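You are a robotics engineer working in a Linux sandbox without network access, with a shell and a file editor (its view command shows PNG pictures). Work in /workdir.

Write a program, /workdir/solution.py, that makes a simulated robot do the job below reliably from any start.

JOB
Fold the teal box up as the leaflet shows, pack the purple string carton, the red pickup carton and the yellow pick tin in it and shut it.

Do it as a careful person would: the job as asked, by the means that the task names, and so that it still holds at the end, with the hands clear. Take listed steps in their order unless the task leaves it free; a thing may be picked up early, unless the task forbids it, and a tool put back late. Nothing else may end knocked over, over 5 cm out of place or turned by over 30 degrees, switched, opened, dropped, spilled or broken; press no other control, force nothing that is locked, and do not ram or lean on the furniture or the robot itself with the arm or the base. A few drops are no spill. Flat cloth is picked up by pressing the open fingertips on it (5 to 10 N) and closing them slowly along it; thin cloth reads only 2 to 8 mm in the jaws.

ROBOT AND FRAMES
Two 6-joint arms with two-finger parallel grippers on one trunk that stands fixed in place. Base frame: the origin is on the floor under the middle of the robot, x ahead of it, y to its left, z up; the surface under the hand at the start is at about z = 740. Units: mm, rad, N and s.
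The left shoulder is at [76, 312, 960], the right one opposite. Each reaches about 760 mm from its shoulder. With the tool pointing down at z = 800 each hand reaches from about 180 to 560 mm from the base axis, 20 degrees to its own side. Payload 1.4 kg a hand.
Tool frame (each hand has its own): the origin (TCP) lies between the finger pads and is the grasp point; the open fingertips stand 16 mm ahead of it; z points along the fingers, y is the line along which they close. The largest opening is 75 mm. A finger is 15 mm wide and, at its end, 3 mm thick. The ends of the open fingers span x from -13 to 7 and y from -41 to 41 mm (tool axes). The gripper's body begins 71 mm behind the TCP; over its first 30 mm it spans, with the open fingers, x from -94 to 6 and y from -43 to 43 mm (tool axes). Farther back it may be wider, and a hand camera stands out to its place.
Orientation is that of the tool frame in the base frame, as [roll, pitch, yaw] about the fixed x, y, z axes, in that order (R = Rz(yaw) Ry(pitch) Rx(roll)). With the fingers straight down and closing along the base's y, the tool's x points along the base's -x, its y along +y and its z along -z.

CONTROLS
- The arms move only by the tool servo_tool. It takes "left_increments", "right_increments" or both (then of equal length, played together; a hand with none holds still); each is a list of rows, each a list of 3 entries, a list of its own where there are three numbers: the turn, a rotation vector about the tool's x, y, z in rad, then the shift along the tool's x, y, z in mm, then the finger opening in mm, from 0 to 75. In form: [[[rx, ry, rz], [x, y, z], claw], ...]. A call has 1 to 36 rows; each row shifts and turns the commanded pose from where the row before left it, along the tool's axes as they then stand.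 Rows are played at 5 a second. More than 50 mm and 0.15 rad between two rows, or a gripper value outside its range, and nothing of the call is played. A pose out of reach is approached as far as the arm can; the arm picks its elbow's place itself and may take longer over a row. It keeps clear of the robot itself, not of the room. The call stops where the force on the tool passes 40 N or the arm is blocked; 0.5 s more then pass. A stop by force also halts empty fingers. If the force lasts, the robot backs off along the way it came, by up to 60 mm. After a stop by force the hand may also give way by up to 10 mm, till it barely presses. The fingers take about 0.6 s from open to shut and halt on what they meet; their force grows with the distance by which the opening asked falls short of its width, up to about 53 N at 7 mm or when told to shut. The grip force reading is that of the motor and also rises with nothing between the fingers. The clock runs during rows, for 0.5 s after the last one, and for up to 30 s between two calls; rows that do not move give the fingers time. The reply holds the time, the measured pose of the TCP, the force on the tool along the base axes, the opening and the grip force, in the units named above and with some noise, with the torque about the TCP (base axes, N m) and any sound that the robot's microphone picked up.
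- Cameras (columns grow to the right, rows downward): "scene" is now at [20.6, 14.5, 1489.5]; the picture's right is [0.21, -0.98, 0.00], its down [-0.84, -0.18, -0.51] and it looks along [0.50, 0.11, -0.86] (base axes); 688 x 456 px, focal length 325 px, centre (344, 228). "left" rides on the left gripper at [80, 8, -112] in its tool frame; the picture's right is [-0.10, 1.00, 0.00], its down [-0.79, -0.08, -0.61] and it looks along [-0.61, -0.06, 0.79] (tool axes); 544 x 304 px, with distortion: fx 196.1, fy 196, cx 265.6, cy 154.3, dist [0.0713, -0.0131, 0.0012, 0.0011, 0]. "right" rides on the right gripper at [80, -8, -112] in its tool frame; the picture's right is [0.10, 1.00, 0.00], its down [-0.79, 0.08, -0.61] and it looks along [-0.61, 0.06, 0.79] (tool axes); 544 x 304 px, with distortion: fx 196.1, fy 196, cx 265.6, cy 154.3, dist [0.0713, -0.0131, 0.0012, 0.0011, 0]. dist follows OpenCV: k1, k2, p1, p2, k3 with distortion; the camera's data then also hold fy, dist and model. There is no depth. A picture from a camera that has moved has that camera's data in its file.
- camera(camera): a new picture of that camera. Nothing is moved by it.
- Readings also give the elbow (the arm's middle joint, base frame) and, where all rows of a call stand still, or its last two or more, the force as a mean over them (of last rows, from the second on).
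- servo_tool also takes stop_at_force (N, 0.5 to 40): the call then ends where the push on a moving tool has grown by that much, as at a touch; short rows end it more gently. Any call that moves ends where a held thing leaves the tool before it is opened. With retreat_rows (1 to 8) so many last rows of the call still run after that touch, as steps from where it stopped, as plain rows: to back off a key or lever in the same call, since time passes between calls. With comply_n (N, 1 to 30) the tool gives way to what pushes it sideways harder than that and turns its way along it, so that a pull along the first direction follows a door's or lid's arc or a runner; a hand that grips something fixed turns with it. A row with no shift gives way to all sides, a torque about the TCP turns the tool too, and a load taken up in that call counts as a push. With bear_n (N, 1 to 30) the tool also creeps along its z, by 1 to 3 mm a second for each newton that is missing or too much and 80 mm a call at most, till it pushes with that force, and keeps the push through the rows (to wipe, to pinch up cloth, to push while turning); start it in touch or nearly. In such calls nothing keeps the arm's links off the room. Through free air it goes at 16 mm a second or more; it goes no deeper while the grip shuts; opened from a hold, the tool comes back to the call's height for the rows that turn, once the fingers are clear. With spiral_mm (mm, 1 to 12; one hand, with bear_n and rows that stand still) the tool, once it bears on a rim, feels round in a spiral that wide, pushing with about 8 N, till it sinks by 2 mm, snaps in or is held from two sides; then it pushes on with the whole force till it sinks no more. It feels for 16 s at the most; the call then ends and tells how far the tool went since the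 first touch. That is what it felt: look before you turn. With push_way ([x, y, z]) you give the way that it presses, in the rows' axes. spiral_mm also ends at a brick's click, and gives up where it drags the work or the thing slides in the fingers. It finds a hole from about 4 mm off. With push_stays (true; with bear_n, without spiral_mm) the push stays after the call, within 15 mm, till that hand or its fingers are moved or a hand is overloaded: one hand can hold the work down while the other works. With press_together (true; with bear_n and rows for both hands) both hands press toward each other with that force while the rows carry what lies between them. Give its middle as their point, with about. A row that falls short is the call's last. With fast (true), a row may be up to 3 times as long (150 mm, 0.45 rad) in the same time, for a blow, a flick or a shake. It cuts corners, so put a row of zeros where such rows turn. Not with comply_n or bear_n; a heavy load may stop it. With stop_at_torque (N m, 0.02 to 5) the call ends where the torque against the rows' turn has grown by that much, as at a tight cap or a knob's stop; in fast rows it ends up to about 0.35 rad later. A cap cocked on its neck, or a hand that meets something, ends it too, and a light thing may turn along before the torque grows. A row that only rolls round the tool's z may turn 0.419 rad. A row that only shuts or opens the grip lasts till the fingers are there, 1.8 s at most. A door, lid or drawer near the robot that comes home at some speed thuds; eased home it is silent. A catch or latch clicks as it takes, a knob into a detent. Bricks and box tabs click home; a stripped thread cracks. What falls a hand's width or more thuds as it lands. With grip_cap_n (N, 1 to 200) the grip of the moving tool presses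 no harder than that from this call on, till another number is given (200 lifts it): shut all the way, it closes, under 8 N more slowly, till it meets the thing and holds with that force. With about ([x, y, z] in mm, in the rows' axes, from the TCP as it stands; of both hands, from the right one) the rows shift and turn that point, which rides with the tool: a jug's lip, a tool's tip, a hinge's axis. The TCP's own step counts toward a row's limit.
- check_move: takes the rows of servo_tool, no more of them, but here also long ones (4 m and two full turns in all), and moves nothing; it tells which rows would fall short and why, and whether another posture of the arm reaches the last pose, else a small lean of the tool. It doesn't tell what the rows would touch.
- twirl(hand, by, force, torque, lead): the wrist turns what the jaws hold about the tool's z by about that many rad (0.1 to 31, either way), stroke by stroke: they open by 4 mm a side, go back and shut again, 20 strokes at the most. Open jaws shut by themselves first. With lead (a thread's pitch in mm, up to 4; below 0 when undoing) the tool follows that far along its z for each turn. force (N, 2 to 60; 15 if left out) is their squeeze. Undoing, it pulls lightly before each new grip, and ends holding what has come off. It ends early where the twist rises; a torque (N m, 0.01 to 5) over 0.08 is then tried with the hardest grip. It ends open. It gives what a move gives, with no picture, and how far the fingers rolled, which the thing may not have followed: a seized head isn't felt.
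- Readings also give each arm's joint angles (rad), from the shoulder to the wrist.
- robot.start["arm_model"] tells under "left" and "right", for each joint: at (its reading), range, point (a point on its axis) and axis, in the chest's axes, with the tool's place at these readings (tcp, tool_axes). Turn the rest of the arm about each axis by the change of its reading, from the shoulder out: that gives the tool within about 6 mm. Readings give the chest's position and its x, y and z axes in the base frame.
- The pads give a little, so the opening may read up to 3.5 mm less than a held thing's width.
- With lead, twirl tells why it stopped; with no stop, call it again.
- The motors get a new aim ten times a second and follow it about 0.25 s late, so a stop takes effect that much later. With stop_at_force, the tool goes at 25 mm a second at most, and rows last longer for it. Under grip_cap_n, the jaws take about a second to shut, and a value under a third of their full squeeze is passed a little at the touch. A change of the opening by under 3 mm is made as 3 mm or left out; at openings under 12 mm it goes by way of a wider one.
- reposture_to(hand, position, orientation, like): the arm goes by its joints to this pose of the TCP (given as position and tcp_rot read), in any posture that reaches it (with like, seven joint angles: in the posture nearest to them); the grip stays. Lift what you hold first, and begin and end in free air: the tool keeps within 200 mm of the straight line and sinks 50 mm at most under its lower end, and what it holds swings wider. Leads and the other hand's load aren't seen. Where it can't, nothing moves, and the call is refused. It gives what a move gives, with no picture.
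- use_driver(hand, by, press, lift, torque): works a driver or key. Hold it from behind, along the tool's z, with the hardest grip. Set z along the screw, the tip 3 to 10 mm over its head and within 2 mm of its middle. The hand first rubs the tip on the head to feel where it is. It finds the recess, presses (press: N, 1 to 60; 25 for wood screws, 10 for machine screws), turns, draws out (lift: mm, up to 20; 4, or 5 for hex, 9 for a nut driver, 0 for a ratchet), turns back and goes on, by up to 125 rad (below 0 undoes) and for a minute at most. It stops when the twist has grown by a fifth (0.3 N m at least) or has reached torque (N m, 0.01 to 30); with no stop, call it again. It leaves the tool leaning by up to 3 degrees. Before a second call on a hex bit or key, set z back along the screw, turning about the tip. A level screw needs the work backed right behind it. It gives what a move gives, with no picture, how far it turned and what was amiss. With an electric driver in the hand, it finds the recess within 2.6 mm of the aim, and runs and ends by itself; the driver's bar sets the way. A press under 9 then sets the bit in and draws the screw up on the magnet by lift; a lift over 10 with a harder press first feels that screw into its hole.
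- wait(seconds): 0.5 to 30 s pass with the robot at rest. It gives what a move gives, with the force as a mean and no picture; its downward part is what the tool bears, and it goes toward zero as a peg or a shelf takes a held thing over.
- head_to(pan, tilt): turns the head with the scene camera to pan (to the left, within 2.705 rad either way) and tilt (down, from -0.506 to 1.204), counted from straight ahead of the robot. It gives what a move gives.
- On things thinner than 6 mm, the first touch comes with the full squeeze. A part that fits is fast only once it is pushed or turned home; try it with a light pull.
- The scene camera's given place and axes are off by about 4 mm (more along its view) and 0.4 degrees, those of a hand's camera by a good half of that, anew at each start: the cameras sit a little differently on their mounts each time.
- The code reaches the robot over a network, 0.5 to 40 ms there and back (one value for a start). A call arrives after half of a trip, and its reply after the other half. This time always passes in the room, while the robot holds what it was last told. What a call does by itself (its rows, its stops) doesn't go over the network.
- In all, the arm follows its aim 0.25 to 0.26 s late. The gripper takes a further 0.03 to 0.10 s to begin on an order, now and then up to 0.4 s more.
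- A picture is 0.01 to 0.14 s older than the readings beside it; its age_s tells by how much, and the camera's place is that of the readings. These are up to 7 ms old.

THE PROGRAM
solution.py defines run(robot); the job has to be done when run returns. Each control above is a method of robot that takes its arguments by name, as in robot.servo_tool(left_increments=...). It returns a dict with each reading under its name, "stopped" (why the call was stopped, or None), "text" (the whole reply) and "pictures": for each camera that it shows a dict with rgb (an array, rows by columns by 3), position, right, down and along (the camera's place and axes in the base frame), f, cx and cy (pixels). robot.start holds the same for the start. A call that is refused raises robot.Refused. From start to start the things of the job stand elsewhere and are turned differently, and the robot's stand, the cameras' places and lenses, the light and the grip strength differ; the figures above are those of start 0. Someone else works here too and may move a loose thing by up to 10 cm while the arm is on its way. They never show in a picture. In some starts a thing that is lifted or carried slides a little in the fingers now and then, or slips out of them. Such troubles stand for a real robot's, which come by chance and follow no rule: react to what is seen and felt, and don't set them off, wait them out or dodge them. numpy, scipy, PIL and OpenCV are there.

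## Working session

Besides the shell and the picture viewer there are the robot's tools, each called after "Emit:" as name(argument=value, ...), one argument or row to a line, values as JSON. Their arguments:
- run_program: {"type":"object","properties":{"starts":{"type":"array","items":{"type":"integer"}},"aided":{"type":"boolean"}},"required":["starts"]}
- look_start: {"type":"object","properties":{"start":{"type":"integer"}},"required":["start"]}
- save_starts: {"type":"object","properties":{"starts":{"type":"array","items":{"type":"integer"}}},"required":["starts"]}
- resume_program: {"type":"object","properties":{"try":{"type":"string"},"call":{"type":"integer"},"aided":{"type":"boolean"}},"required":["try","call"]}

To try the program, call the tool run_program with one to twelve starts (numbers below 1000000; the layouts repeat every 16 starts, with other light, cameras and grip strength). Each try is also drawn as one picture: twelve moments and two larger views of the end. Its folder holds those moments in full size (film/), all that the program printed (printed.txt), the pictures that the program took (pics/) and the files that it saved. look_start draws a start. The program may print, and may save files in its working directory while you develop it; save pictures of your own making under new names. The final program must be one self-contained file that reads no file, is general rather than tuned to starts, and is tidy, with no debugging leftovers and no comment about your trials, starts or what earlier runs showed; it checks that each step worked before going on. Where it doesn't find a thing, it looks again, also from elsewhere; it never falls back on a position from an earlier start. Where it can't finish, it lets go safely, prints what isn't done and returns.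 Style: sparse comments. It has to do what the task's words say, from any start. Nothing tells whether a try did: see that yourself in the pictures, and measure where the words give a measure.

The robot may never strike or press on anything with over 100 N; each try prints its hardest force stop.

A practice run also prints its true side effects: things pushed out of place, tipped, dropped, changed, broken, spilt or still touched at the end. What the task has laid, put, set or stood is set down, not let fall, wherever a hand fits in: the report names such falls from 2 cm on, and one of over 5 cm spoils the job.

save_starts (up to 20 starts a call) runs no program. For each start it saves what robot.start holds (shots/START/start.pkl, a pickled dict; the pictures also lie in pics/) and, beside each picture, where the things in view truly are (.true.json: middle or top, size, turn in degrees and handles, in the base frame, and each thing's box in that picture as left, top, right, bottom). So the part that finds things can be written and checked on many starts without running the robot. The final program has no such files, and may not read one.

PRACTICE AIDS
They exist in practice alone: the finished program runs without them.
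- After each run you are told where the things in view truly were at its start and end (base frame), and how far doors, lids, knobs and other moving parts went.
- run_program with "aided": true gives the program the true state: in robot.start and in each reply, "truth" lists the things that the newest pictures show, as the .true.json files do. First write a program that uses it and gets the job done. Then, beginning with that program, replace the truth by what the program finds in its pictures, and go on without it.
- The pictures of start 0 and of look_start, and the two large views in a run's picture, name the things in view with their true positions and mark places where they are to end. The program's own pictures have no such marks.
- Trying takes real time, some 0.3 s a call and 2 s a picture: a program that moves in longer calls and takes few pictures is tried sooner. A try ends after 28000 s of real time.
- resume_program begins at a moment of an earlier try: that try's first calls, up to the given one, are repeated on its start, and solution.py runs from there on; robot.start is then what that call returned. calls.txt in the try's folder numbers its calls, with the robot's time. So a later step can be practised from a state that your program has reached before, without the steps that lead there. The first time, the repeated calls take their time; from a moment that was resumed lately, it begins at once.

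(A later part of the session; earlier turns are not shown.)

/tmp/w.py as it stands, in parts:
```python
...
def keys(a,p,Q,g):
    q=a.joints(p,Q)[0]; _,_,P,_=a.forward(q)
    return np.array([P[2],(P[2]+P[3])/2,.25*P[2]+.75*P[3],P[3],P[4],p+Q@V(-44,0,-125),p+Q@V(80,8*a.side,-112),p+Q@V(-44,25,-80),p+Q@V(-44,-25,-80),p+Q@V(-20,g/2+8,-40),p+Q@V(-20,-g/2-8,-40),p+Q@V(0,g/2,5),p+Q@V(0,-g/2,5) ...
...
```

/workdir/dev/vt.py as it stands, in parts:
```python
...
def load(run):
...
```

```bash
cd /workdir && sed -n 1,400p src/e.py
```

```text
# ---------------------------------------------------------------- poses at the box

def on_panel(box, panel, x, y, way, hand, opening=0, aside=0):
    """Fingertips at a point of a panel, in its plane, pointing the given way; hand tells on which side the camera is."""
    Q = box.frame(panel)[1] @ Rz(way) @ np.array([[0, 0, 1], [hand, 0, 0], [0, hand, 0]])
    return tip(box.point(x, y, CARD / 2 + aside, panel), Q, opening)


def on_side(box, side, angle, r, lean, opening=0, aside=0):
    s = 1 if side == 'far side' else -1
    return on_panel(box.but({side: angle}), side, s * (101.5 + r), -20, 90 + s * (90 - lean), s, opening, aside)


def on_wall(box, x, z, opening=0, up=0):
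    """Astride the folded front wall, from above."""
    return altered(tip(box.point(x, 88.2, z), box.B @ Ry(-21) @ DOWN, opening), up)


def poke(box, panel, x, y, azimuth, elevation, off=1, opening=0):
    """Shut fingertips at the outer face of a panel."""
    Q = Rz(azimuth - 90) @ Rx(90 - elevation) @ DOWN if azimuth > 0 else Rz(azimuth + 90) @ Rx(elevation - 90) @ DOWN
    return tip(box.point(x, y, -off, panel), box.B @ Q, opening)


def rolled(box, angle, x):
    return box.turned(box.point(x, 0, 0), rot(box.B[:, 1] * np.radians(angle)))


def roll_of(box):
    return -np.degrees(np.arcsin(box.B[2, 0]))


def require(condition, otherwise):
    if not condition:
        raise Setback(otherwise)


class Job(Rig):
    def __init__(self, robot):
        super().__init__(robot)
        self.holding = None
        self.setbacks = 0

    # ------------------------------------------------------------ getting ready

    def survey(self):
        for arm in self.arms:
            self.park(arm)
        for pan in (-0.1, -0.5, 0.3):
            self.take(self.robot.head_to(pan=pan, tilt=1.05))
            view = self.view('scene')
            box = find_box(view, Box(np.zeros(3), np.eye(3)), range(-60, 61, 4))
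            if trust([view], box) > 0.6:
                break
        else:
            raise Setback('the flat box is not to be seen')
        seen = fit([view], box.level(), spread_of(6, 6, 0.5, 1, 0))[0]
        self.box = seen.level()
        c, C = camera_pose(view.picture)
        view.pose = corrected(view.pose, seen, self.box)
        self.scene_error = C.T @ (view.pose[0] - c), C.T @ view.pose[1]
        self.near, self.far = find_table(view, self.box)
        self.find_items(view)

    def calibrate(self, arm, count):
        """Learn the arm's errors from what its camera sees of the flat blank in varied postures."""
        box, known, rng = self.box, arm.sights, np.random.default_rng(self.setbacks + len(arm.sights))
        picture, rim, tried = self.robot.start['pictures'][arm.name], box.rim()[0][RIM_CUT], 0
        for _ in range(3000):
            p = box.point(*rng.uniform((-100, -200, 80), (80, 140, 170)))
            azimuth = np.degrees(np.arctan2(p[1] - 300 * arm.side, p[0] - 60))
            pose = p, Rz(azimuth) @ Ry(rng.uniform(-40, 15)) @ Rx(rng.uniform(-30, 30)) @ Rz(rng.uniform(-100, 100)) @ DOWN, 0
            u = project(picture, (p + pose[1] @ arm.mount[0], pose[1] @ arm.mount[1]), rim)
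            if ((u > 0) & (u < (544, 170))).all(1).mean() < 0.38 or self.room([{arm: [pose]}]) < ROOMY:
                continue
            self.travel(arm, pose, rest=3)
            view, tried = self.view(arm.name), tried + 1
            seen = sight(view, box)
            if seen:
                arm.learn(arm.sights + [(arm.posture_of(view.picture), *seen)])
            if len(arm.sights) == len(known) + count or tried == count + 4:
                break
        enough, sights, arm.sights = len(arm.sights) >= len(known) + count - 1, arm.sights, known
        self.park(arm)
        self.look()
        require(enough and np.linalg.norm((self.box.place - box.place) * (1, 1, 3)) < 4, 'the blank was not seen lying still')
        arm.sights = sights

    def lay_out(self):
        """Drag the blank till its near side juts over the table's edge."""
        right = self.right

        def worth(y):
            way = self.box.slid(V(self.near + 124, y, 0))
            room = min(self.box_room(way + [way[-1].placed(self.near + 124, y - 28, 0)]), self.choose(self.hold_options(way[-1]))[0])
            return room - 0.0004 * abs(y + 140) - 0.0002 * abs(y - self.box.o[1])
        goal = V(self.near + 124, max(range(-320, -99, 15), key=worth), 0)
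        for _ in range(5):
            if (abs(self.box.place - goal) < (5, 15, 3.5)).all():
                return
            way = self.box.slid(goal)
            reach, press, drag = self.choose(self.drag_options(way))[1]
            self.begin(reach)
            self.go(press, step=6)
            self.go(drag, step=12)
            for _ in range(2):
                lag = (tip_of(reach[right][-1]) - self.box.o) @ self.box.B @ way[-1].B.T + way[-1].o - tip_of(right.pose)
                p, Q, opening = right.goal
                self.go({right: [(p + lag * (1, 1, 0), Q, opening)]})
            self.box = way[-1]
            self.go({right: [altered(right.pose, up=1)]})
            self.go({right: [altered(right.goal, up=50)]}, rest=0)
            self.park(right)
            self.look()
        raise Setback('the blank does not follow the fingers')

    def drag_options(self, way):
        right, along = self.right, way[-1].point(0, -40) - self.box.point(0, -40)
        force = V(0, 0, -8) + 2.5 * along / (np.linalg.norm(along) + 5)
        for yaw in (0, 30, -30, 60, -60):
            for lean in (5, 20):
                def pose(box, z=CARD):
                    return tip(box.point(0, -40, z), box.B @ Rz(yaw) @ Ry(-lean) @ DOWN, 70)
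                yield 0.0005 * abs(yaw) + 0.002 * lean, [
                    {right: [pose(self.box, 70), pose(self.box, 12)]},
                    {right: [pose(self.box), right.pushing(pose(self.box), V(0, 0, -8))]},
                    {right: [right.pushing(pose(box), force) for box in way]}]

    # ------------------------------------------------------------ holding and moving the box

    def hold_options(self, box):
        left, right = self.arms

        def under(y, z, opening=OPEN):
            return tip(box.point(-10, y, z), box.B @ Rx(-40) @ DOWN, opening, 1)
        for yaw in (20, 50, 80):
            for lean in (0, 10):
                press = [tip(box.point(-146, -30, z), box.B @ Rz(yaw) @ Ry(lean) @ DOWN) for z in (80, 15, -9)]
                yield 0.001 * yaw + 0.003 * lean, [
                    {right: press[:2], left: [under(230, 110)]}, {right: press[2:]},
                    {left: [under(235, 50), under(212, 18), under(178, 2)]}, {right: press[1::-1]},
                    {left: [under(178 - 25 * t, 2, OPEN * (1 - t)) for t in shares(10)]}]

    def take_hold(self):
        """Tip the blank over the table's edge, so that the left hand gets a finger under the inner wall, and pinch that."""
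        left, right = self.arms
        self.lay_out()
        reach, press, enter, release, pinch = self.choose(self.hold_options(self.box))[1]
        flat = self.box
        self.begin(reach)
        self.go(press, rest=2, step=2)
        for _ in range(4):
            self.box = max((rolled(flat, -a, self.near - flat.o[0]) for a in range(0, 36, 2)), key=partial(merit, [self.view('scene')]))
            if roll_of(self.box) < -15:
                break
            self.go({right: [altered(right.goal, up=-3)]}, rest=2, step=2)
        tipped, self.box = roll_of(self.box) < -13, flat
        require(tipped, 'the blank does not tip')
        self.go(enter, rest=2, step=8)
        self.go({right: release[right][:1]}, rest=0, step=3)
        self.go(release, rest=0)
        self.go(pinch, rest=4)
        self.box = flat.placed(*flat.point(0, -28)[:2], flat.place[2]).but({'wall top': 11, 'inner wall': 30})
        self.park(right)
        self.check_grip(left)
        self.holding = 'inner wall'
        self.look()

    def take_hold_again(self):
        """Pin the base, and pinch the inner wall where it stands bent up from the table."""
        left, right = self.arms
        self.expect({'inner wall': (0, 18, 40)})
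        self.look()
        box = self.box
        pin = self.pin(box)
        self.begin({right: pin[:2]}, rest=0)
        self.go({right: pin[2:]}, step=8)
        self.begin({left: [tip(box.point(-10, y, z), box.B @ Rx(-55) @ DOWN, 40, 1) for y, z in ((235, 60), (215, 3), (180, 3))]}, step=10)
        self.go({left: [tip(box.point(-10, 173, 14), box.B @ Rx(-40) @ DOWN)]}, rest=4, step=4)
        self.go({right: pin[1::-1]}, rest=0)
        self.box = box.but({'wall top': 11, 'inner wall': 30})
        self.park(right)
        self.check_grip(left)
        self.holding = 'inner wall'
        self.look()

    def pin(self, box):
        poses = [tip(box.point(22, -40, z), box.B @ Rx(15) @ DOWN) for z in (100, 10, CARD)]
        return poses[:2] + [self.right.pushing(poses[2], V(0, 0, -14))]

    def check_grip(self, arm, layers=1):
        require(0.9 < arm.width < 7 if layers == 1 else 6 < arm.width < 12.5, f'the {arm.name} hand has missed the card')

    def hold_blank(self):
        """The left hand's pose on the inner wall for any pose of the box, and how far to sink it to pin the box."""
        if self.holding != 'inner wall' or self.left.width < 0.9:
            self.let_go(self.left)
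            self.take_hold_again()
        x, y, _ = (tip_of(self.left.pose) - self.box.o) @ self.box.B
        across = self.box.B.T @ self.left.pose[1][:, 0]
        Q = Rz(np.degrees(np.arctan2(-across[1], -across[0]))) @ Rx(-40) @ DOWN
        return lambda box, pressed=False: tip(box.point(x, y, 3 if pressed else 14), box.B @ Q)

    def hold_wall(self, arm, x, z):
        """Take the box by its front wall; return the hand's pose for any pose of the box."""
        if arm is self.right or self.holding != ('front wall', x, z) or arm.width < 6:
            if arm is self.left and self.holding:
                self.let_go(arm)
            self.begin({arm: [on_wall(self.box, x, 78, 34), on_wall(self.box, x, z, 34)]})
            self.go({arm: [on_wall(self.box, x, z)]}, rest=3)
            self.check_grip(arm, 2)
            if arm is self.left:
                self.holding = 'front wall', x, z
        return lambda box, pressed=False: on_wall(box, x, z, up=-6 * pressed)

    def let_go(self, arm):
        if arm is self.left:
            self.holding = None
        pose = altered(arm.pose, up=1, opening=min(OPEN, arm.width + 22))
        self.go({arm: [pose]}, rest=2, grip_cap_n=200)
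        ways = [[{arm: [altered(pose, up, back)]}] for up, back in ((0, 55), (30, 30), (55, 0), (20, 15))]
        self.go(self.choose((0.03 * k, way) for k, way in enumerate(ways))[1][0], rest=0)

    def box_room(self, way):
        """The leeway of a box that slides this way: from the items, the wall, the trunk and the table's edge."""
        things, end = self.obstacles(), way[-1].cloud()
        clear = min((gap(box.cloud(), things) - 4) / 100 / t for box, t in zip(way, shares(len(way))))
        return min(ROOMY, clear, self.wall_gap(end) / 100, trunk_gap(end) / 100, (end[:, 0].mean() - self.near + 5) / 300)

    def spot(self, home, options, arm, carry):
        """The place near home where the next step has the most room, or None if the box may stay."""
        def cost(place):
            return abs(place - home) @ (0.0008, 0.0005, 0.003)
        places = [home + V(dx, dy, turn) for dx in range(-80, 81, 20) for dy in range(-150, 61, 30) for turn in range(-30, 31, 10)]
        best, choice = -9.0, None
        for price, place in [(cost(self.box.place) - 0.04, None)] + sorted(((cost(place), place) for place in places), key=lambda c: c[0]):
            if ROOMY - price <= best:
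                continue
            way, floor = self.box.slid(self.box.place if place is None else place), best + price
            room = self.box_room(way)
            if room > floor:
                room = min(room, self.room([{arm: [carry(box) for box in way]}], floor=floor))
            if room > floor:
                room = min(room, self.choose(options(way[-1]), {arm: carry(way[-1])} if arm is self.left else (), floor)[0])
            if room > floor:
                best, choice = room - price, place
        return choice

    def arrange(self, home, options, carry, arm=None):
        """Slide the box to a good place for the next step, pin it there, and plan that step."""
        arm = arm or self.left
        place = self.spot(V(*home), options, arm, carry)
        if place is not None:
            if arm is self.left:
                self.park(self.right)
            way = [self.box] + self.box.slid(place)
            self.box = way[-1]
            self.go({arm: [carry(box) for box in way] + [carry(self.box, True)]}, rest=2, step=14)
            self.look()
        elif self.holding:
            self.go({arm: [carry(self.box, True)]})
        return self.choose(options(self.box), {arm: arm.pose} if arm is self.left else ())[1]

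    def bend(self, plan, seconds, angles):
        """Pinch a panel with the right hand, hold it bent beyond its angle till the crease has set, and let it back."""
        reach, pinch, fold, leave = plan
        self.begin(reach)
        self.go(pinch, rest=3)
        self.check_grip(self.right)
        self.expect(angles)
        self.go(fold, rest=2)
        self.wait(seconds)
        self.go(leave, rest=2)
        self.look('right')

    # ------------------------------------------------------------ sides and ears

    def side_options(self, side, carry, flat):
        """Roll the blank about its other edge or the table's, so that the right hand can get round this side."""
        far = side == 'far side'
        for roll in ((-38, -44) if far else (15, 20)):
            box = rolled(flat, roll, max(self.near - flat.o[0], -142) if far else 150)
            for cost, plan in self.pinch_options(side, carry, box):
                yield cost + 0.005 * (abs(roll) - (38 if far else 15)), [{self.left: [carry(box)]}] + plan

    def pinch_options(self, side, carry, box):
        s, right = 1 if side == 'far side' else -1, self.right
        edge = box.point(155 * s, 0, panel=side)
        for bend in ((28, 34, 40) if s > 0 else (34, 40, 46)):
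            below = 53.5 * sin(bend - box.angles[side]) + 12
            wide = min(OPEN, below + 22)
            for lean in (25, 35, 15):
                def pose(t):
                    return on_side(box, side, bend, 17, lean, wide * t, (wide / 2 - below) * t)

                def above(back, steeper):
                    p, Q, opening = altered(pose(1), back=back)
                    turn = rot(box.B[:, 1] * np.radians(-s * steeper))
                    return edge + turn @ (p - edge), turn @ Q, opening
                yield 0.006 * (bend - (28 if s > 0 else 34)) + 0.002 * abs(lean - 27), [
                    {right: [above(65, 20), above(40, 15), above(20, 6), pose(1)]}, {right: [pose(1 - t) for t in shares(5)]},
                    self.lowering(side, carry, box.but({side: bend}), 20, lean),
                    *self.first_fold(side, self.lowered(side, box), 20, lean)]

    def lowered(self, side, box):
        return box.placed(max(box.o[0] + (25 if side == 'far side' else -15), self.near + 25), *box.place[1:])

    def lowering(self, side, carry, box, r, lean):
        flat = self.lowered(side, box)
        way = [box.but((), *blend((box.o, box.B, 0), (flat.o, flat.B, 0), t)[:2]) for t in shares(6)]
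        angles = box.angles[side] + (90 - box.angles[side]) * shares(6)
        return {self.left: [carry(b) for b in way], self.right: [on_side(b, side, a, r, lean) for b, a in zip(way, angles)]}

    def first_fold(self, side, box, r, lean):
        return [{self.right: [altered(on_side(box, side, a, r, lean), up=-6) for a in (95, 105, 115, 126)]},
                {self.right: [on_side(box, side, a, r, lean) for a in (115, 100, 85)] + [on_side(box, side, 80, d, lean, 60) for d in (r, 90)]}]

    def raise_side(self, side):
        left, right = self.arms
        if self.box.angles[side] > 52:
            return
        carry = self.hold_blank()
        home = V(365 if side == 'far side' else 425, -165, 0)
        place = self.spot(home, partial(self.side_options, side, carry), left, carry)
        way = [self.box] + self.box.slid(self.box.place if place is None else place)
        roll = self.choose(self.side_options(side, carry, way[-1]))[1][0][left][0]
        self.park(right)
        self.go({left: [carry(box) for box in way] + [roll]}, rest=2, step=12)
        held = carry(way[-1])
        self.box = way[-1].but(o=roll[0] + roll[1] @ held[1].T @ (way[-1].o - held[0]), B=roll[1] @ held[1].T @ way[-1].B)
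        self.look(lifted=True)
        reach, pinch = self.choose(self.pinch_options(side, self.hold_blank(), self.box), {left: left.pose})[1][:2]
        self.begin(reach)
        self.expect({side: (0, 32, 50)})
        self.go(pinch, rest=4)
        self.check_grip(right)
        self.look(lifted=True)
        o, B = self.box.frame(side)
        r, lean = abs((tip_of(right.pose) - o) @ B[:, 0]) - 101.5, np.degrees(np.arcsin(right.goal[1][:, 2] @ B[:, 1]))
        self.go(self.lowering(side, self.hold_blank(), self.box, r, lean), rest=2)
        self.box = self.lowered(side, self.box)
        self.expect({side: (30, 68, 95)})
        fold, leave = self.first_fold(side, self.box, r, lean)
        self.go(fold, rest=5)
        self.go(leave, rest=2)
        self.look('right')
        require(self.box.angles[side] > 52, f'the {side} has not come up')

    def overbend_options(self, side, box):
        right = self.right
        for top in (150, 146):
            for lean in ((15, 25, 5) if side == 'far side' else (35, 25, 42)):
                def pose(angle, opening=0, r=14):
                    return on_side(box, side, angle, r, lean, opening)
                yield 0.02 * (150 - top) + 0.001 * abs(lean - (15 if side == 'far side' else 35)), [
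                    {right: [pose(80, 54, 90), pose(80, 54)]}, {right: [pose(80)]},
                    {right: [altered(pose(a), up=-6) for a in np.linspace(85, top, 8)]},
                    {right: [pose(a) for a in (140, 125, 110, 100, 90)] + [pose(90, 50), pose(90, 50, 95)]}]

    def set_side(self, side):
        plan = self.arrange((390, -185, 0) if side == 'far side' else (365, -165, 0), partial(self.overbend_options, side), self.hold_blank())
        ears = {side.replace('side', ear): (-27, -14, 3) for ear in ('front ear', 'back ear')}
        self.bend(plan, 10, {side: (55, 87, 100), **ears})
        require(self.box.angles[side] > 81, f'the {side} springs back too far')

    def ear_options(self, ear, box):
        right, side = self.right, ear.split()[0] + ' side'
        s, end = 1 if 'far' in ear else -1, 1 if 'front' in ear else -1
        start = max(box.angles[ear], 12)
        for r in (40, 34):
            for lean in (0, 10, -10):
                def pose(angle, opening=0, back=0):
                    bent = box.but({side: 87, ear: angle})
                    return altered(on_panel(bent, ear, s * 137, end * (88.2 + r), 90 + s * (90 - end * lean), -end, opening), back=back)
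                shift = pose(box.angles[ear])[0] - pose(start)[0]
                yield 0.005 * (40 - r) + 0.003 * abs(lean), [
                    {right: [(p + shift, Q, w) for p, Q, w in (pose(start, 55, 45), pose(start, 55))]}, {right: [pose(start)]},
                    {right: [pose(a) for a in np.linspace(start, 150, 10)[1:]]},
                    {right: [pose(a) for a in (135, 120, 105, 90)] + [pose(90, 40), pose(90, 40, 45)]}]

    def fold_ear(self, ear):
        if self.box.angles[ear] < 70:
            self.bend(self.arrange((392, -230, 0), partial(self.ear_options, ear), self.hold_blank()), 5, {ear: (-20, 85, 105)})
            require(self.box.angles[ear] >= 70, f'the {ear} is not folded in')

    # ------------------------------------------------------------ front wall

    def front_wall_options(self, box):
        left, right = self.arms
        pin = self.pin(box)

        def hand(elevation):
            return box.B @ Rx(elevation - 90) @ Ry(-np.interp(elevation, (45, 88), (0, 21))) @ DOWN

        def lower_finger(y, z, elevation, opening, inward=0, down=0):
            return left.pushing(tip(box.point(0, y, z), hand(elevation), opening, 1), box.B @ V(0, -inward, -down), 1)

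        def behind(angle, r, elevation, opening, force=0, off=0):
```

```bash
cd /workdir && sed -n 401,800p src/e.py
```

```text
            wall = box.but({'front wall': angle})
            pose = tip(wall.point(0, 91.5 + r, -off, 'front wall'), hand(elevation), opening, 1)
            return left.pushing(pose, wall.frame('front wall')[1][:, 2] * force, 1)

        def astride(bend, inward, down, z, off=0):
            top = np.interp(bend, (50, 100, 180), (48, 78, 88))
            wall = box.but({'front wall': 90, 'wall top': top, 'inner wall': bend - top})
            outer = wall.point(0, 90 + z, 0, 'front wall')
            span = (outer - wall.point(0, 179.4, -off, 'inner wall')) @ box.B
            pose = tip(outer, hand(np.clip(np.degrees(np.arctan2(span[1], -span[2])), 33, 88)), np.linalg.norm(span), 1)
            return left.pushing(pose, box.B @ V(0, -inward, -down))

        def deep(z, width, down=0, opening=None):
            return altered(left.pushing(tip(box.point(-5, 90.5, z), hand(86), width, 1), V(0, 0, -down)), opening=opening)
        yield 0, [
            {right: pin[:2]}, {right: pin[2:]},
            {left: [lower_finger(165, 22, 35, 17), lower_finger(137, 8, 35, 17, 1.5)]}, {left: [lower_finger(138, 8, 35, 0, 1, 1)]},
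            {left: [lower_finger(y, 3, elevation, 0, 0, 9) for y, elevation in ((141, 40), (145, 55), (145, 70), (145, 88))]},
            {left: [behind(angle, 56, 88, 0, force) for angle, force in ((3, 0), (15, 3), (30, 5), (45, 6), (62, 6))]},
            {left: [behind(35, 56, 84, 0), behind(35, 57, 82, 30, off=8), lower_finger(160, 20, 60, OPEN)]},
            {left: [lower_finger(165, 9, 36, OPEN), lower_finger(134, 10, 33, OPEN)],
             right: [right.pushing(tip(box.point(22, -40, CARD), pin[0][1]), box.B @ V(0, 3, -15))]},
            {left: [behind(a, 44, 33, OPEN, np.interp(a, (25, 60, 88, 90), (0, 5.5, 8.5, 10))) for a in (25, 35, 45, 55, 65, 72, 80, 88, 90)]},
            {left: [astride(*a) for a in ((55, 10, 0, 45, 6), (75, 9, 4, 41), (95, 8, 8, 35), (115, 7, 10, 30),
                                          (130, 6, 10, 28), (145, 5, 10, 27), (160, 4, 9, 26))]},
            {left: [deep(22, 22, 6), deep(14, 26, 7), deep(7, 30, 7), deep(7, 30), deep(8, 22), deep(8, 14), deep(8, 9, opening=0)]},
            {left: [deep(9, 9, opening=30), altered(deep(9, 9, opening=30), up=70)], right: pin[1::-1]}]

    def fold_front_wall(self):
        left, right = self.arms
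        plan = self.arrange((392, -230, 0), self.front_wall_options, self.hold_blank())
        reach, pin, deepen, pinch, bend, lift, release, under, raise_up, roll_over, squeeze, leave = plan
        self.begin(reach, rest=0)
        self.go(pin, step=6)
        self.holding = None
        self.go({left: [left.pose, altered(left.pose, up=3, opening=17)] + deepen[left]}, step=10)
        self.go(pinch, rest=3)
        self.check_grip(left)
        self.expect({'front wall': (0, 90, 96)})
        self.go(bend, rest=2)
        self.wait(6)
        self.go(lift, rest=2)
        self.go(release)
        self.go(under)
        self.go(raise_up, rest=2, step=15)
        for pose in roll_over[left] + squeeze[left]:
            self.go({left: [pose]}, rest=2, step=12)
        self.check_grip(left, 2)
        self.box = self.box.but({'wall top': 88, 'inner wall': 92, **{k: 89 for k in CREASES if 'side' in k or 'front ear' in k}})
        self.go({left: leave[left][:1]}, rest=2)
        self.go(leave, rest=0)
        self.park(right)
        self.look()
        require(self.box.angles['front wall'] > 82, 'the front wall has sprung open')

    def lock_front_wall(self):
        """Press the wall's top till the tabs click into the base."""
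        left = self.left
        for x, forces in ((-45, (10, 18)), (10, (10, 18)), (45, (12, 24)), (-20, (18, 28))):
            pose = tip(self.box.point(x, 86.5, 57), self.box.B @ Ry(-21) @ DOWN)
            self.begin({left: [altered(pose, up=25), altered(pose, up=-3)]}, step=10)
            for force in forces:
                self.go({left: [left.pushing(pose, V(0, 0, -force))]}, rest=3, step=10)
            self.go({left: [altered(pose, up=25)]}, step=15)
            if self.clicks >= 2 and x > 0:
                break
        self.park(left)
        self.expect({'front wall': (30, 90, 96)})
        self.look()
        require(self.clicks and self.box.angles['front wall'] > 84, 'the tabs have not clicked home')

    # ------------------------------------------------------------ back wall, wings and flap

    def pitch_options(self, box):
        hinge = box.point(0, -91.5)
        way = [on_wall(box.turned(hinge, rot(box.B[:, 0] * np.radians(a))), 10, 22, up=-8) for a in (10, 20, 35, 50, 65, 76, 84)]
        yield 0, [{self.right: way}, {self.right: way[-2::-1] + [on_wall(box, 10, 22)]},
                  {self.right: [on_wall(box, 10, 22, 40), on_wall(box, 10, 75, 40)]}]

    def break_back_wall(self):
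        """Tip the tray back onto its back wall, since lifting the lid would bend only the lid's crease."""
        if self.box.angles['back wall'] > 18:
            return
        pitch, lower, leave = self.arrange((440, -160, -15), self.pitch_options, self.hold_wall(self.right, 10, 21), self.right)
        self.expect({'back wall': (0, 30, 55)})
        self.go(pitch, rest=2)
        self.wait(4)
        self.go(lower)
        self.go(leave, rest=0)
        self.park(self.right)
        self.look()
        require(self.box.angles['back wall'] > 18, 'the back wall has not bent')

    def back_wall_options(self, box):
        right, start = self.right, box.angles['back wall']
        for azimuth in (62, 50, 75):
            def pose(back, lid, r, elevation, off=3):
                return poke(box.but({'back wall': back, 'lid': lid}), 'lid', -30, -r, azimuth, elevation, off)
            way = [pose(*a) for a in ((start + 5, 0, 290, 20), (48, 0, 255, 23), (62, 0, 225, 25), (75, 0, 205, 25), (90, 2, 205, 25))]
            over = [pose(*a) for a in ((90, 8, 240, 30), (90, 20, 270, 35), (90, 37, 280, 45))]
            yield 0.001 * abs(azimuth - 62), [
                {right: [pose(start, 0, 390, 20, 45), pose(start, 0, 300, 20, 35)]}, {right: way}, {right: over},
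                {right: over[-2::-1] + way[:1:-1] + [pose(42, 10, 260, 22, 25), pose(42, 10, 380, 22, 45)]}]

    def raise_back_wall(self):
        reach, lift, over, leave = self.arrange((445, -160, -15), self.back_wall_options, self.hold_wall(self.left, -25, 17))
        self.begin(reach)
        self.expect({'back wall': (20, 40, 65), 'lid': (0, 12, 35)})
        self.go(lift)
        self.wait(2)
        self.go(over)
        self.wait(6)
        self.go(leave)
        self.park(self.right)
        self.look()
        require(self.box.angles['back wall'] + self.box.angles['lid'] > 40, 'the back wall has not come up')

    def wing_options(self, wing, box):
        right, s = self.right, 1 if wing == 'far wing' else -1
        start, low = max(box.angles[wing], 8), box.angles['lid']
        for high in ((50, 36) if s > 0 else (30, 40, 20)):
            for lean in (15, 8, 0):
                def pose(angle, lid, opening=0, back=0):
                    return altered(on_panel(box.but({wing: angle, 'lid': lid}), wing, s * 129.8, -281.6, 90 + s * lean, s, opening), back=back)
                rest = max(low, 0.5 * high)
                yield 0.003 * (15 - lean), [
                    {right: [pose(start, low, 60, 45), pose(start, low, 60)]}, {right: [pose(start, low)]},
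                    {right: [pose(start + (156 - start) * t, low + (high - low) * min(1, 1.5 * t)) for t in shares(10)]},
                    {right: [pose(140, high), pose(125, high), pose(106, (high + rest) / 2), pose(90, rest), pose(90, rest, 40), pose(90, rest, 40, 45)]}]

    def fold_wing(self, wing):
        plan = self.arrange((430, -135, -55), partial(self.wing_options, wing), self.hold_wall(self.left, -25, 17))
        back = self.box.angles['back wall']
        self.bend(plan, 8, {wing: (0, 90, 110), 'back wall': (back - 12, back - 1, back + 9), 'lid': (6, 21, 36)})
        require(self.box.angles[wing] > 81, f'the {wing} springs back too far')

    def flap_options(self, box):
        right = self.right
        back, lid, start = box.angles['back wall'], box.angles['lid'], box.angles['flap'] + 5
        for lean in (30, 15):
            for x in (10, 40):
                def pose(angle, t, opening=0, off=0):
                    sink = t * (back + lid - 15) / 2
                    bent = box.but({'back wall': back - sink, 'lid': lid - sink, 'flap': angle})
                    return altered(on_panel(bent, 'flap', x, -344, 90 - lean, 1, opening), back=off)
                yield 0.001 * (30 - lean), [
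                    {right: [pose(start, 0, 65, 50), pose(start, 0, 65)]}, {right: [pose(start, 0)]},
                    {right: [pose(start + (120 - start) * t, t) for t in shares(10)]},
                    {right: [pose(96, 0.8), pose(72, 0.4), pose(70, 0.15), pose(70, 0.15, 50), pose(70, 0.15, 50, 45)]}]

    def fold_flap(self):
        plan = self.arrange((420, -140, -10), self.flap_options, self.hold_wall(self.left, -25, 17))
        self.bend(plan, 6, {'flap': (-10, 67, 90), 'back wall': (0, 8, 45), 'lid': (0, 20, 36)})
        require(self.box.angles['flap'] > 52, 'the flap springs back too far')

    # ------------------------------------------------------------ packing

    def pack_options(self, name, place, box):
        left, (length, width, _, _), slot = self.left, *ITEMS[name]
        azimuth = np.degrees(np.arctan2(place[1] - 300, place[0] - 60))
        inward, heading = -Rz(azimuth)[:, 0], box.place[2]
        source, target = V(*place[:2], TABLE + 7 + CARD * within(box, place)), box.point(*slot, CARD + 7)
        small = length < OPEN - 10
        for turn, size in ((0, width), (180, width), (90, length), (270, length))[:4 if small else 2]:
            yaw = azimuth + (place[2] + turn - azimuth + 180) % 360 - 180
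            wide = min(OPEN, size + (12 if within(box, place) else 22))
            for lean in ((30, 25, 35, 40, 45) if small else (30, 25)):
                for roll in (0, -10, 10, -20, 20):
                    def pose(p, t, opening=0):
                        return tip(p, Rz(yaw + (heading - yaw) * t) @ Rx(roll * (1 - t)) @ Ry(-lean) @ DOWN, opening)
                    top, over = source + 25 * inward * (1 - within(box, place)) + V(0, 0, 72), target + V(0, 0, 68)
                    yield 0.004 * abs(lean - 28) + 0.008 * abs(roll) + 0.05 * (size == length), [
                        {left: [pose(top - V(0, 0, 10), 0, wide), pose(source + V(0, 0, 28), 0, wide), pose(source, 0, wide)]},
                        {left: [pose(source + V(0, 0, 28), 0)] + [pose(top + (over - top) * t, t) for t in np.linspace(0, 1, 5)]},
                        {left: [pose(target + V(0, 0, 25), 1), pose(target, 1)]},
                        {left: [pose(target, 1, size + 10), pose(over, 1, size + 10)]}]

    def set_for_packing(self):
        self.park(self.right)
        self.arrange((405, -120, -20), self.slot_options, self.hold_wall(self.left, -25, 17))
        self.let_go(self.left)

    def slot_options(self, box):
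        yield 0, [{self.left: [tip(box.point(*slot, z), box.B @ Ry(-30) @ DOWN, 60) for _, slot in ITEMS.values() for z in (10, 78)]}]

    def find(self, name):
        """The item's place, on the table or in the box; look from elsewhere if it is not seen."""
        for pan in (None, 0.3, -0.5):
            if pan is not None:
                self.take(self.robot.head_to(pan=pan, tilt=1.05))
            place = find_item(self.view('scene'), name, (self.near - 15, self.far + 80, -450, 550), box=self.box)
            if pan is not None:
                self.take(self.robot.head_to(pan=-0.1, tilt=1.05))
            if place is not None:
                return place
        raise Setback(f'the {name} is not to be seen')

    def lies_well(self, name, place):
        x, y, _ = ((item_points(name, place) - self.box.o) @ self.box.B).T
        return abs(x).max() < 91 and -85 < y.min() and y.max() < 73

    def pack(self, name):
        left = self.left
        self.park(left)
        self.look()
        place = self.find(name)
        self.items.pop(name, None)
        if not self.lies_well(name, place):
            for _ in range(4):
                reach, carry, lower, leave = self.choose(self.pack_options(name, place, self.box))[1]
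                self.travel(left, reach[left][0], rest=3)
                seen = find_item(self.view('left'), name, (place[0] - 150, place[0] + 150, place[1] - 150, place[1] + 150), box=self.box)
                require(seen is not None, f'the {name} is not where it was')
                place, far_off = seen, np.linalg.norm(seen[:2] - place[:2]) > 12
                if not far_off:
                    break
            reach, carry, lower, leave = self.choose(self.pack_options(name, place, self.box))[1]
            self.begin(reach, rest=2)
            self.go({left: [altered(left.goal, opening=0)]}, rest=4, grip_cap_n=20)
            size = leave[left][0][2] - 10
            require(size - 6 < left.width < size + 4, f'the {name} is not in the jaws')
            self.holding = name
            self.go(carry)
            require(left.width > size - 6, f'the {name} has slipped out')
            self.go(lower, rest=2, step=15)
            self.holding = None
            self.go({left: leave[left][:1]}, rest=3, grip_cap_n=200)
            self.go(leave, rest=0)
            self.park(left)
            self.look()
            place = self.find(name)
        require(self.lies_well(name, place), f'the {name} does not lie well inside')
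        self.items.pop(name, None)
        self.packed[name] = place

    # ------------------------------------------------------------ shutting

    def shut_options(self, box):
        left, right = self.arms
        start, low, flap = (box.angles[k] for k in ('back wall', 'lid', 'flap'))

        def shape(lid, back=90, tuck=flap):
            return box.but({'back wall': back, 'lid': lid, 'flap': tuck})

        def at_flap(lid, tuck, inward=0, down=0):
            return left.pushing(poke(shape(lid, tuck=tuck), 'flap', 10, -339, -70, 42), box.B @ V(0, -inward, -down))

        def at_lid(lid):
            return poke(shape(lid), 'lid', -20, -265, 70, 55)
        stop = poke(shape(70), 'back wall', 10, -128, 75, 40)
        for azimuth in (50, 62, 40):
            def lifting(back, lid, r, elevation, off=2):
                return poke(shape(lid, back), 'lid', -20, -r, azimuth, elevation, off)
            over = [lifting(90, low + (62 - low) * t, 283 - 20 * t, 25 + 25 * t) for t in shares(4)]
            yield 0.001 * abs(azimuth - 50), [
                {right: [lifting(start, low, 350, 20, 20), lifting(start, low, 280, 20, 16)]},
                {right: [lifting(start + (90 - start) * t, low, 283, 20 + 5 * t) for t in np.linspace(0, 1, 7)]},
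                {left: [on_wall(box, -25, 30, 30)]},
                {left: [on_wall(box, -25, 72, 30), tip(box.point(-25, 160, 85), box.B @ Ry(-21) @ DOWN)]}, {right: over},
                {left: [altered(at_flap(60, flap), back=45), at_flap(62, flap), at_flap(66, flap + 9)]},
                {right: [altered(over[-1], back=50), altered(stop, back=70), stop]},
                {left: [at_flap(68, 95, 2.5), at_flap(68, 110, 4), at_flap(76, 105, 3.5, 1), at_flap(81, 97, 3, 1)],
                 right: [right.pushing(stop, box.B @ V(0, 2, 0))]},
                {right: [altered(stop, back=40), altered(at_lid(70), back=60), at_lid(72), at_lid(82)]},
                {left: [altered(at_flap(81, 97), back=50)]}, {right: [at_lid(90)]}]

    def shut(self):
        if self.box.angles['back wall'] + self.box.angles['lid'] < 160:
            plan = self.arrange((425, -130, -3), self.shut_options, self.hold_wall(self.left, -25, 30))
            reach, lift, release, away, over, touch, back_up, tuck, press, withdraw, _ = plan
            self.begin(reach)
            self.expect({'back wall': (0, 89, 93), 'lid': (15, 90, 96)})
            self.go(lift)
            self.holding = None
            self.go(release, rest=3)
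            self.go(away)
            self.go(over)
            self.box = self.box.but({'lid': 60})
            self.begin(touch, rest=2)
            self.go(back_up, rest=2)
            self.go(tuck, rest=2, step=6)
            self.go(press, rest=2)
            self.go(withdraw, rest=2)
            self.box = self.box.but({'lid': 90, 'flap': 88})
        self.press_lid()
        for arm in self.arms:
            self.park(arm)
        self.expect({'back wall': (0, 89, 93), 'lid': (15, 90, 96)})
        self.look()
        require(self.box.angles['back wall'] + self.box.angles['lid'] > 174, 'the lid stands ajar')

    def press_lid(self):
        right = self.right
        home = poke(self.box.but({'back wall': 90, 'lid': 90}), 'lid', -20, -265, 70, 55)
        if np.linalg.norm(right.goal[0] - home[0]) > 40:
            self.travel(right, altered(home, up=50))
        for force in range(0, 15, 2):
            self.go({right: [right.pushing(home, V(0, 0, -force))]}, rest=2, step=8)
            if right.pose[0][2] < home[0][2] + 0.5:
                break
        self.go({right: [home, altered(home, up=50)]}, rest=0)

    # ------------------------------------------------------------ the whole job

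    def steps(self):
        yield 'find the box', self.survey
        yield 'calibrate the right arm', partial(self.calibrate, self.right, 6)
        yield 'lay the blank out', self.lay_out
        yield 'calibrate the right arm', partial(self.calibrate, self.right, 3)
        yield 'calibrate the left arm', partial(self.calibrate, self.left, 8)
        yield 'take hold of the blank', self.take_hold
        for side in ('near side', 'far side'):
            yield f'raise the {side}', partial(self.raise_side, side)
            yield f'set the {side} upright', partial(self.set_side, side)
        for ear in ('near front ear', 'far front ear', 'far back ear', 'near back ear'):
            yield f'fold the {ear} in', partial(self.fold_ear, ear)
        yield 'fold the front wall', self.fold_front_wall
        yield 'lock the front wall', self.lock_front_wall
        yield 'bend the back wall', self.break_back_wall
        yield 'raise the back wall', self.raise_back_wall
        for wing in ('far wing', 'near wing'):
            yield f'fold the {wing} in', partial(self.fold_wing, wing)
        yield 'fold the flap in', self.fold_flap
        yield 'set the box ready', self.set_for_packing
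        for name in ITEMS:
            yield f'pack the {name}', partial(self.pack, name)
        yield 'shut the lid', self.shut

    def recover(self):
        """Take the hands off, but for a sound hold on the box, and look afresh."""
        for arm in (self.right, self.left):
            if arm is self.right or not self.holding or arm.width < 0.9:
                self.let_go(arm)
                self.park(arm)
        if self.box:
            if self.holding == 'inner wall':
                self.go({self.left: [self.hold_blank()(self.box.level(), True)]}, rest=2, step=12)
            self.box = self.box.level()
            self.look()

    def attempt(self, step):
        """Try a step a few times; return what went wrong last, or None."""
        trouble = None
        for _ in range(4):
            try:
                if trouble:
                    self.recover()
                return step()
            except (Setback, self.robot.Refused) as setback:
                trouble = str(setback)
                self.setbacks += 1
        return trouble


def within(box, place):
    return bool((abs((V(*place[:2], TABLE) - box.o) @ box.B)[:2] < (100, 90)).all())


def run(robot):
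    job = Job(robot)
    steps = list(job.steps())
    for k, (_, step) in enumerate(steps):
        trouble = job.attempt(step)
        if trouble:
            job.holding = None
            job.attempt(job.recover)
            print(f'Stopped, because {trouble}. Not done:', '; '.join(what for what, _ in steps[k:]))
            return
```

```bash
cd /workdir && cat dev/items.py | head -30; cat dev/vt.py | head -60; ls shots/0 shots/0/pics; python3 -c "
import pickle
s=pickle.load(open('shots/0/start.pkl','rb')); print(s.keys())"
```

```text
import json,glob
ITEMS={}
for s in range(16):
    T={}
    for f in glob.glob(f'/workdir/shots/{s}/**/*.true.json',recursive=True):
        d=json.load(open(f)); d=d if isinstance(d,list) else d.get('things',d)
        for t in d: T[t['name']]=t
    ITEMS[s]=T
import sys,os,pickle,time,glob; os.chdir('/tmp')
OLD={}; exec(open('/workdir/dev/a_kin.py').read()+open('/workdir/dev/x_base.py').read(),OLD)
exec(open('/workdir/src/a.py').read()+open('/workdir/src/b.py').read()+open('/workdir/src/c.py').read())
np.set_printoptions(suppress=True,precision=1,linewidth=220)
REN={'far':'far side','near':'near side','front':'front wall','top':'wall top','inner':'inner wall','back':'back wall'}
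def conv(b): return Box(b.o,b.B,{k:{REN.get(n,n):v for n,v in b.angles.items()}[k] for k in CREASES})
st=pickle.load(open('/workdir/shots/1/start.pkl','rb')); ARM={n:Arm(n,st) for n in ('left','right')}
def oballs(a,pose,w):
    q=a.joints(*pose)[0]; C,r=OLD['balls'](a,q,w); P=a.forward(q)[2]
    return np.vstack([np.c_[C,r+3],np.c_[np.linspace(P[1],P[2],6),[52]*6],np.c_[np.linspace(P[2],P[3],8),np.linspace(62,42,8)],np.c_[np.linspace(P[3],P[4]+(P[4]-P[3])*.6,4),[42]*4]])
def load(run):
    S=pickle.load(open(f'/workdir/runs/{run}_start1/shots.pkl','rb')); T=pickle.load(open(f'/workdir/runs/{run}_start1/states.pkl','rb'))
    l,r,truth=pickle.loads(T[min(T)]); ARM['left'].par=l['par']; ARM['right'].par=r['par']; out=[]
    for s in S:
        truth={**truth,**{t['name']:t for t in s['truth']}}; box=conv(OLD['true_box'](truth,{t['name'] for t in s['truth']}))
        balls=np.vstack([oballs(ARM[n],*s['arms'][n]) for n in ARM]); pic=s['pic']
        if s['cam']=='scene': pose=SC[0] if SC else camera_pose(pic)
        else: a=ARM[s['cam']]; pose=a.eye(a.posture_of(pic),a.par)
        out.append((View(pic,pose,balls),box,s))
    return out
SC=[]
def draw(v,box,z=3):
    im=cv2.resize(v.picture['rgb'][...,::-1],None,fx=z,fy=z,interpolation=cv2.INTER_CUBIC); k,X,u,n,w=v.edges(box)
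    for p,s in zip(u,w): cv2.circle(im,tuple(((p+.5)*z).astype(int)),1,(0,0,255) if s==1 else (255,0,255),-1)
    if len(u) and v.picture['rgb'].shape[0]>400:
        c=((u.max(0)+u.min(0))/2*z).astype(int); x0=int(np.clip(c[0]-110*z,0,im.shape[1]-220*z)); y0=int(np.clip(c[1]-75*z,0,im.shape[0]-150*z)); im=im[y0:y0+150*z,x0:x0+220*z]
    else: im=cv2.resize(im,(220*z,150*z),interpolation=cv2.INTER_AREA)
    return im
def sheet(ims,cols=3,name='/workdir/pics/t.png'):
    ims=ims+[ims[0]*0]*(-len(ims)%cols); cv2.imwrite(name,np.vstack([np.hstack(ims[i:i+cols]) for i in range(0,len(ims),cols)]))
def diff(a,b): return np.r_[a.o-b.o,np.degrees(unrot(a.B@b.B.T))],V(*[a.angles[k]-b.angles[k] for k in CREASES])
v,box,s=load('019')[3]
m=fit([v],box,np.r_[[6]*3,[.5]*3,[0]*14])[0]; Q=box.B@m.B.T; SC.append((box.o+Q@(v.pose[0]-m.o),Q@v.pose[1]))
shots/0:
pics
start.pkl

shots/0/pics:
000_left.json
000_left.png
000_left.true.json
000_right.json
000_right.png
000_right.true.json
000_scene.json
000_scene.png
000_scene.true.json
dict_keys(['stopped', 'text', 'clock', 'left_position', 'left_tcp_rot', 'left_contact_force', 'left_torque', 'left_width', 'left_finger_force', 'left_joint angles', 'left_elbow', 'right_position', 'right_tcp_rot', 'right_contact_force', 'right_torque', 'right_width', 'right_finger_force', 'right_joint angles', 'right_elbow', 'chest position', 'chest axes', 'head pan, tilt', 'pictures', 'arm_model'])
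```

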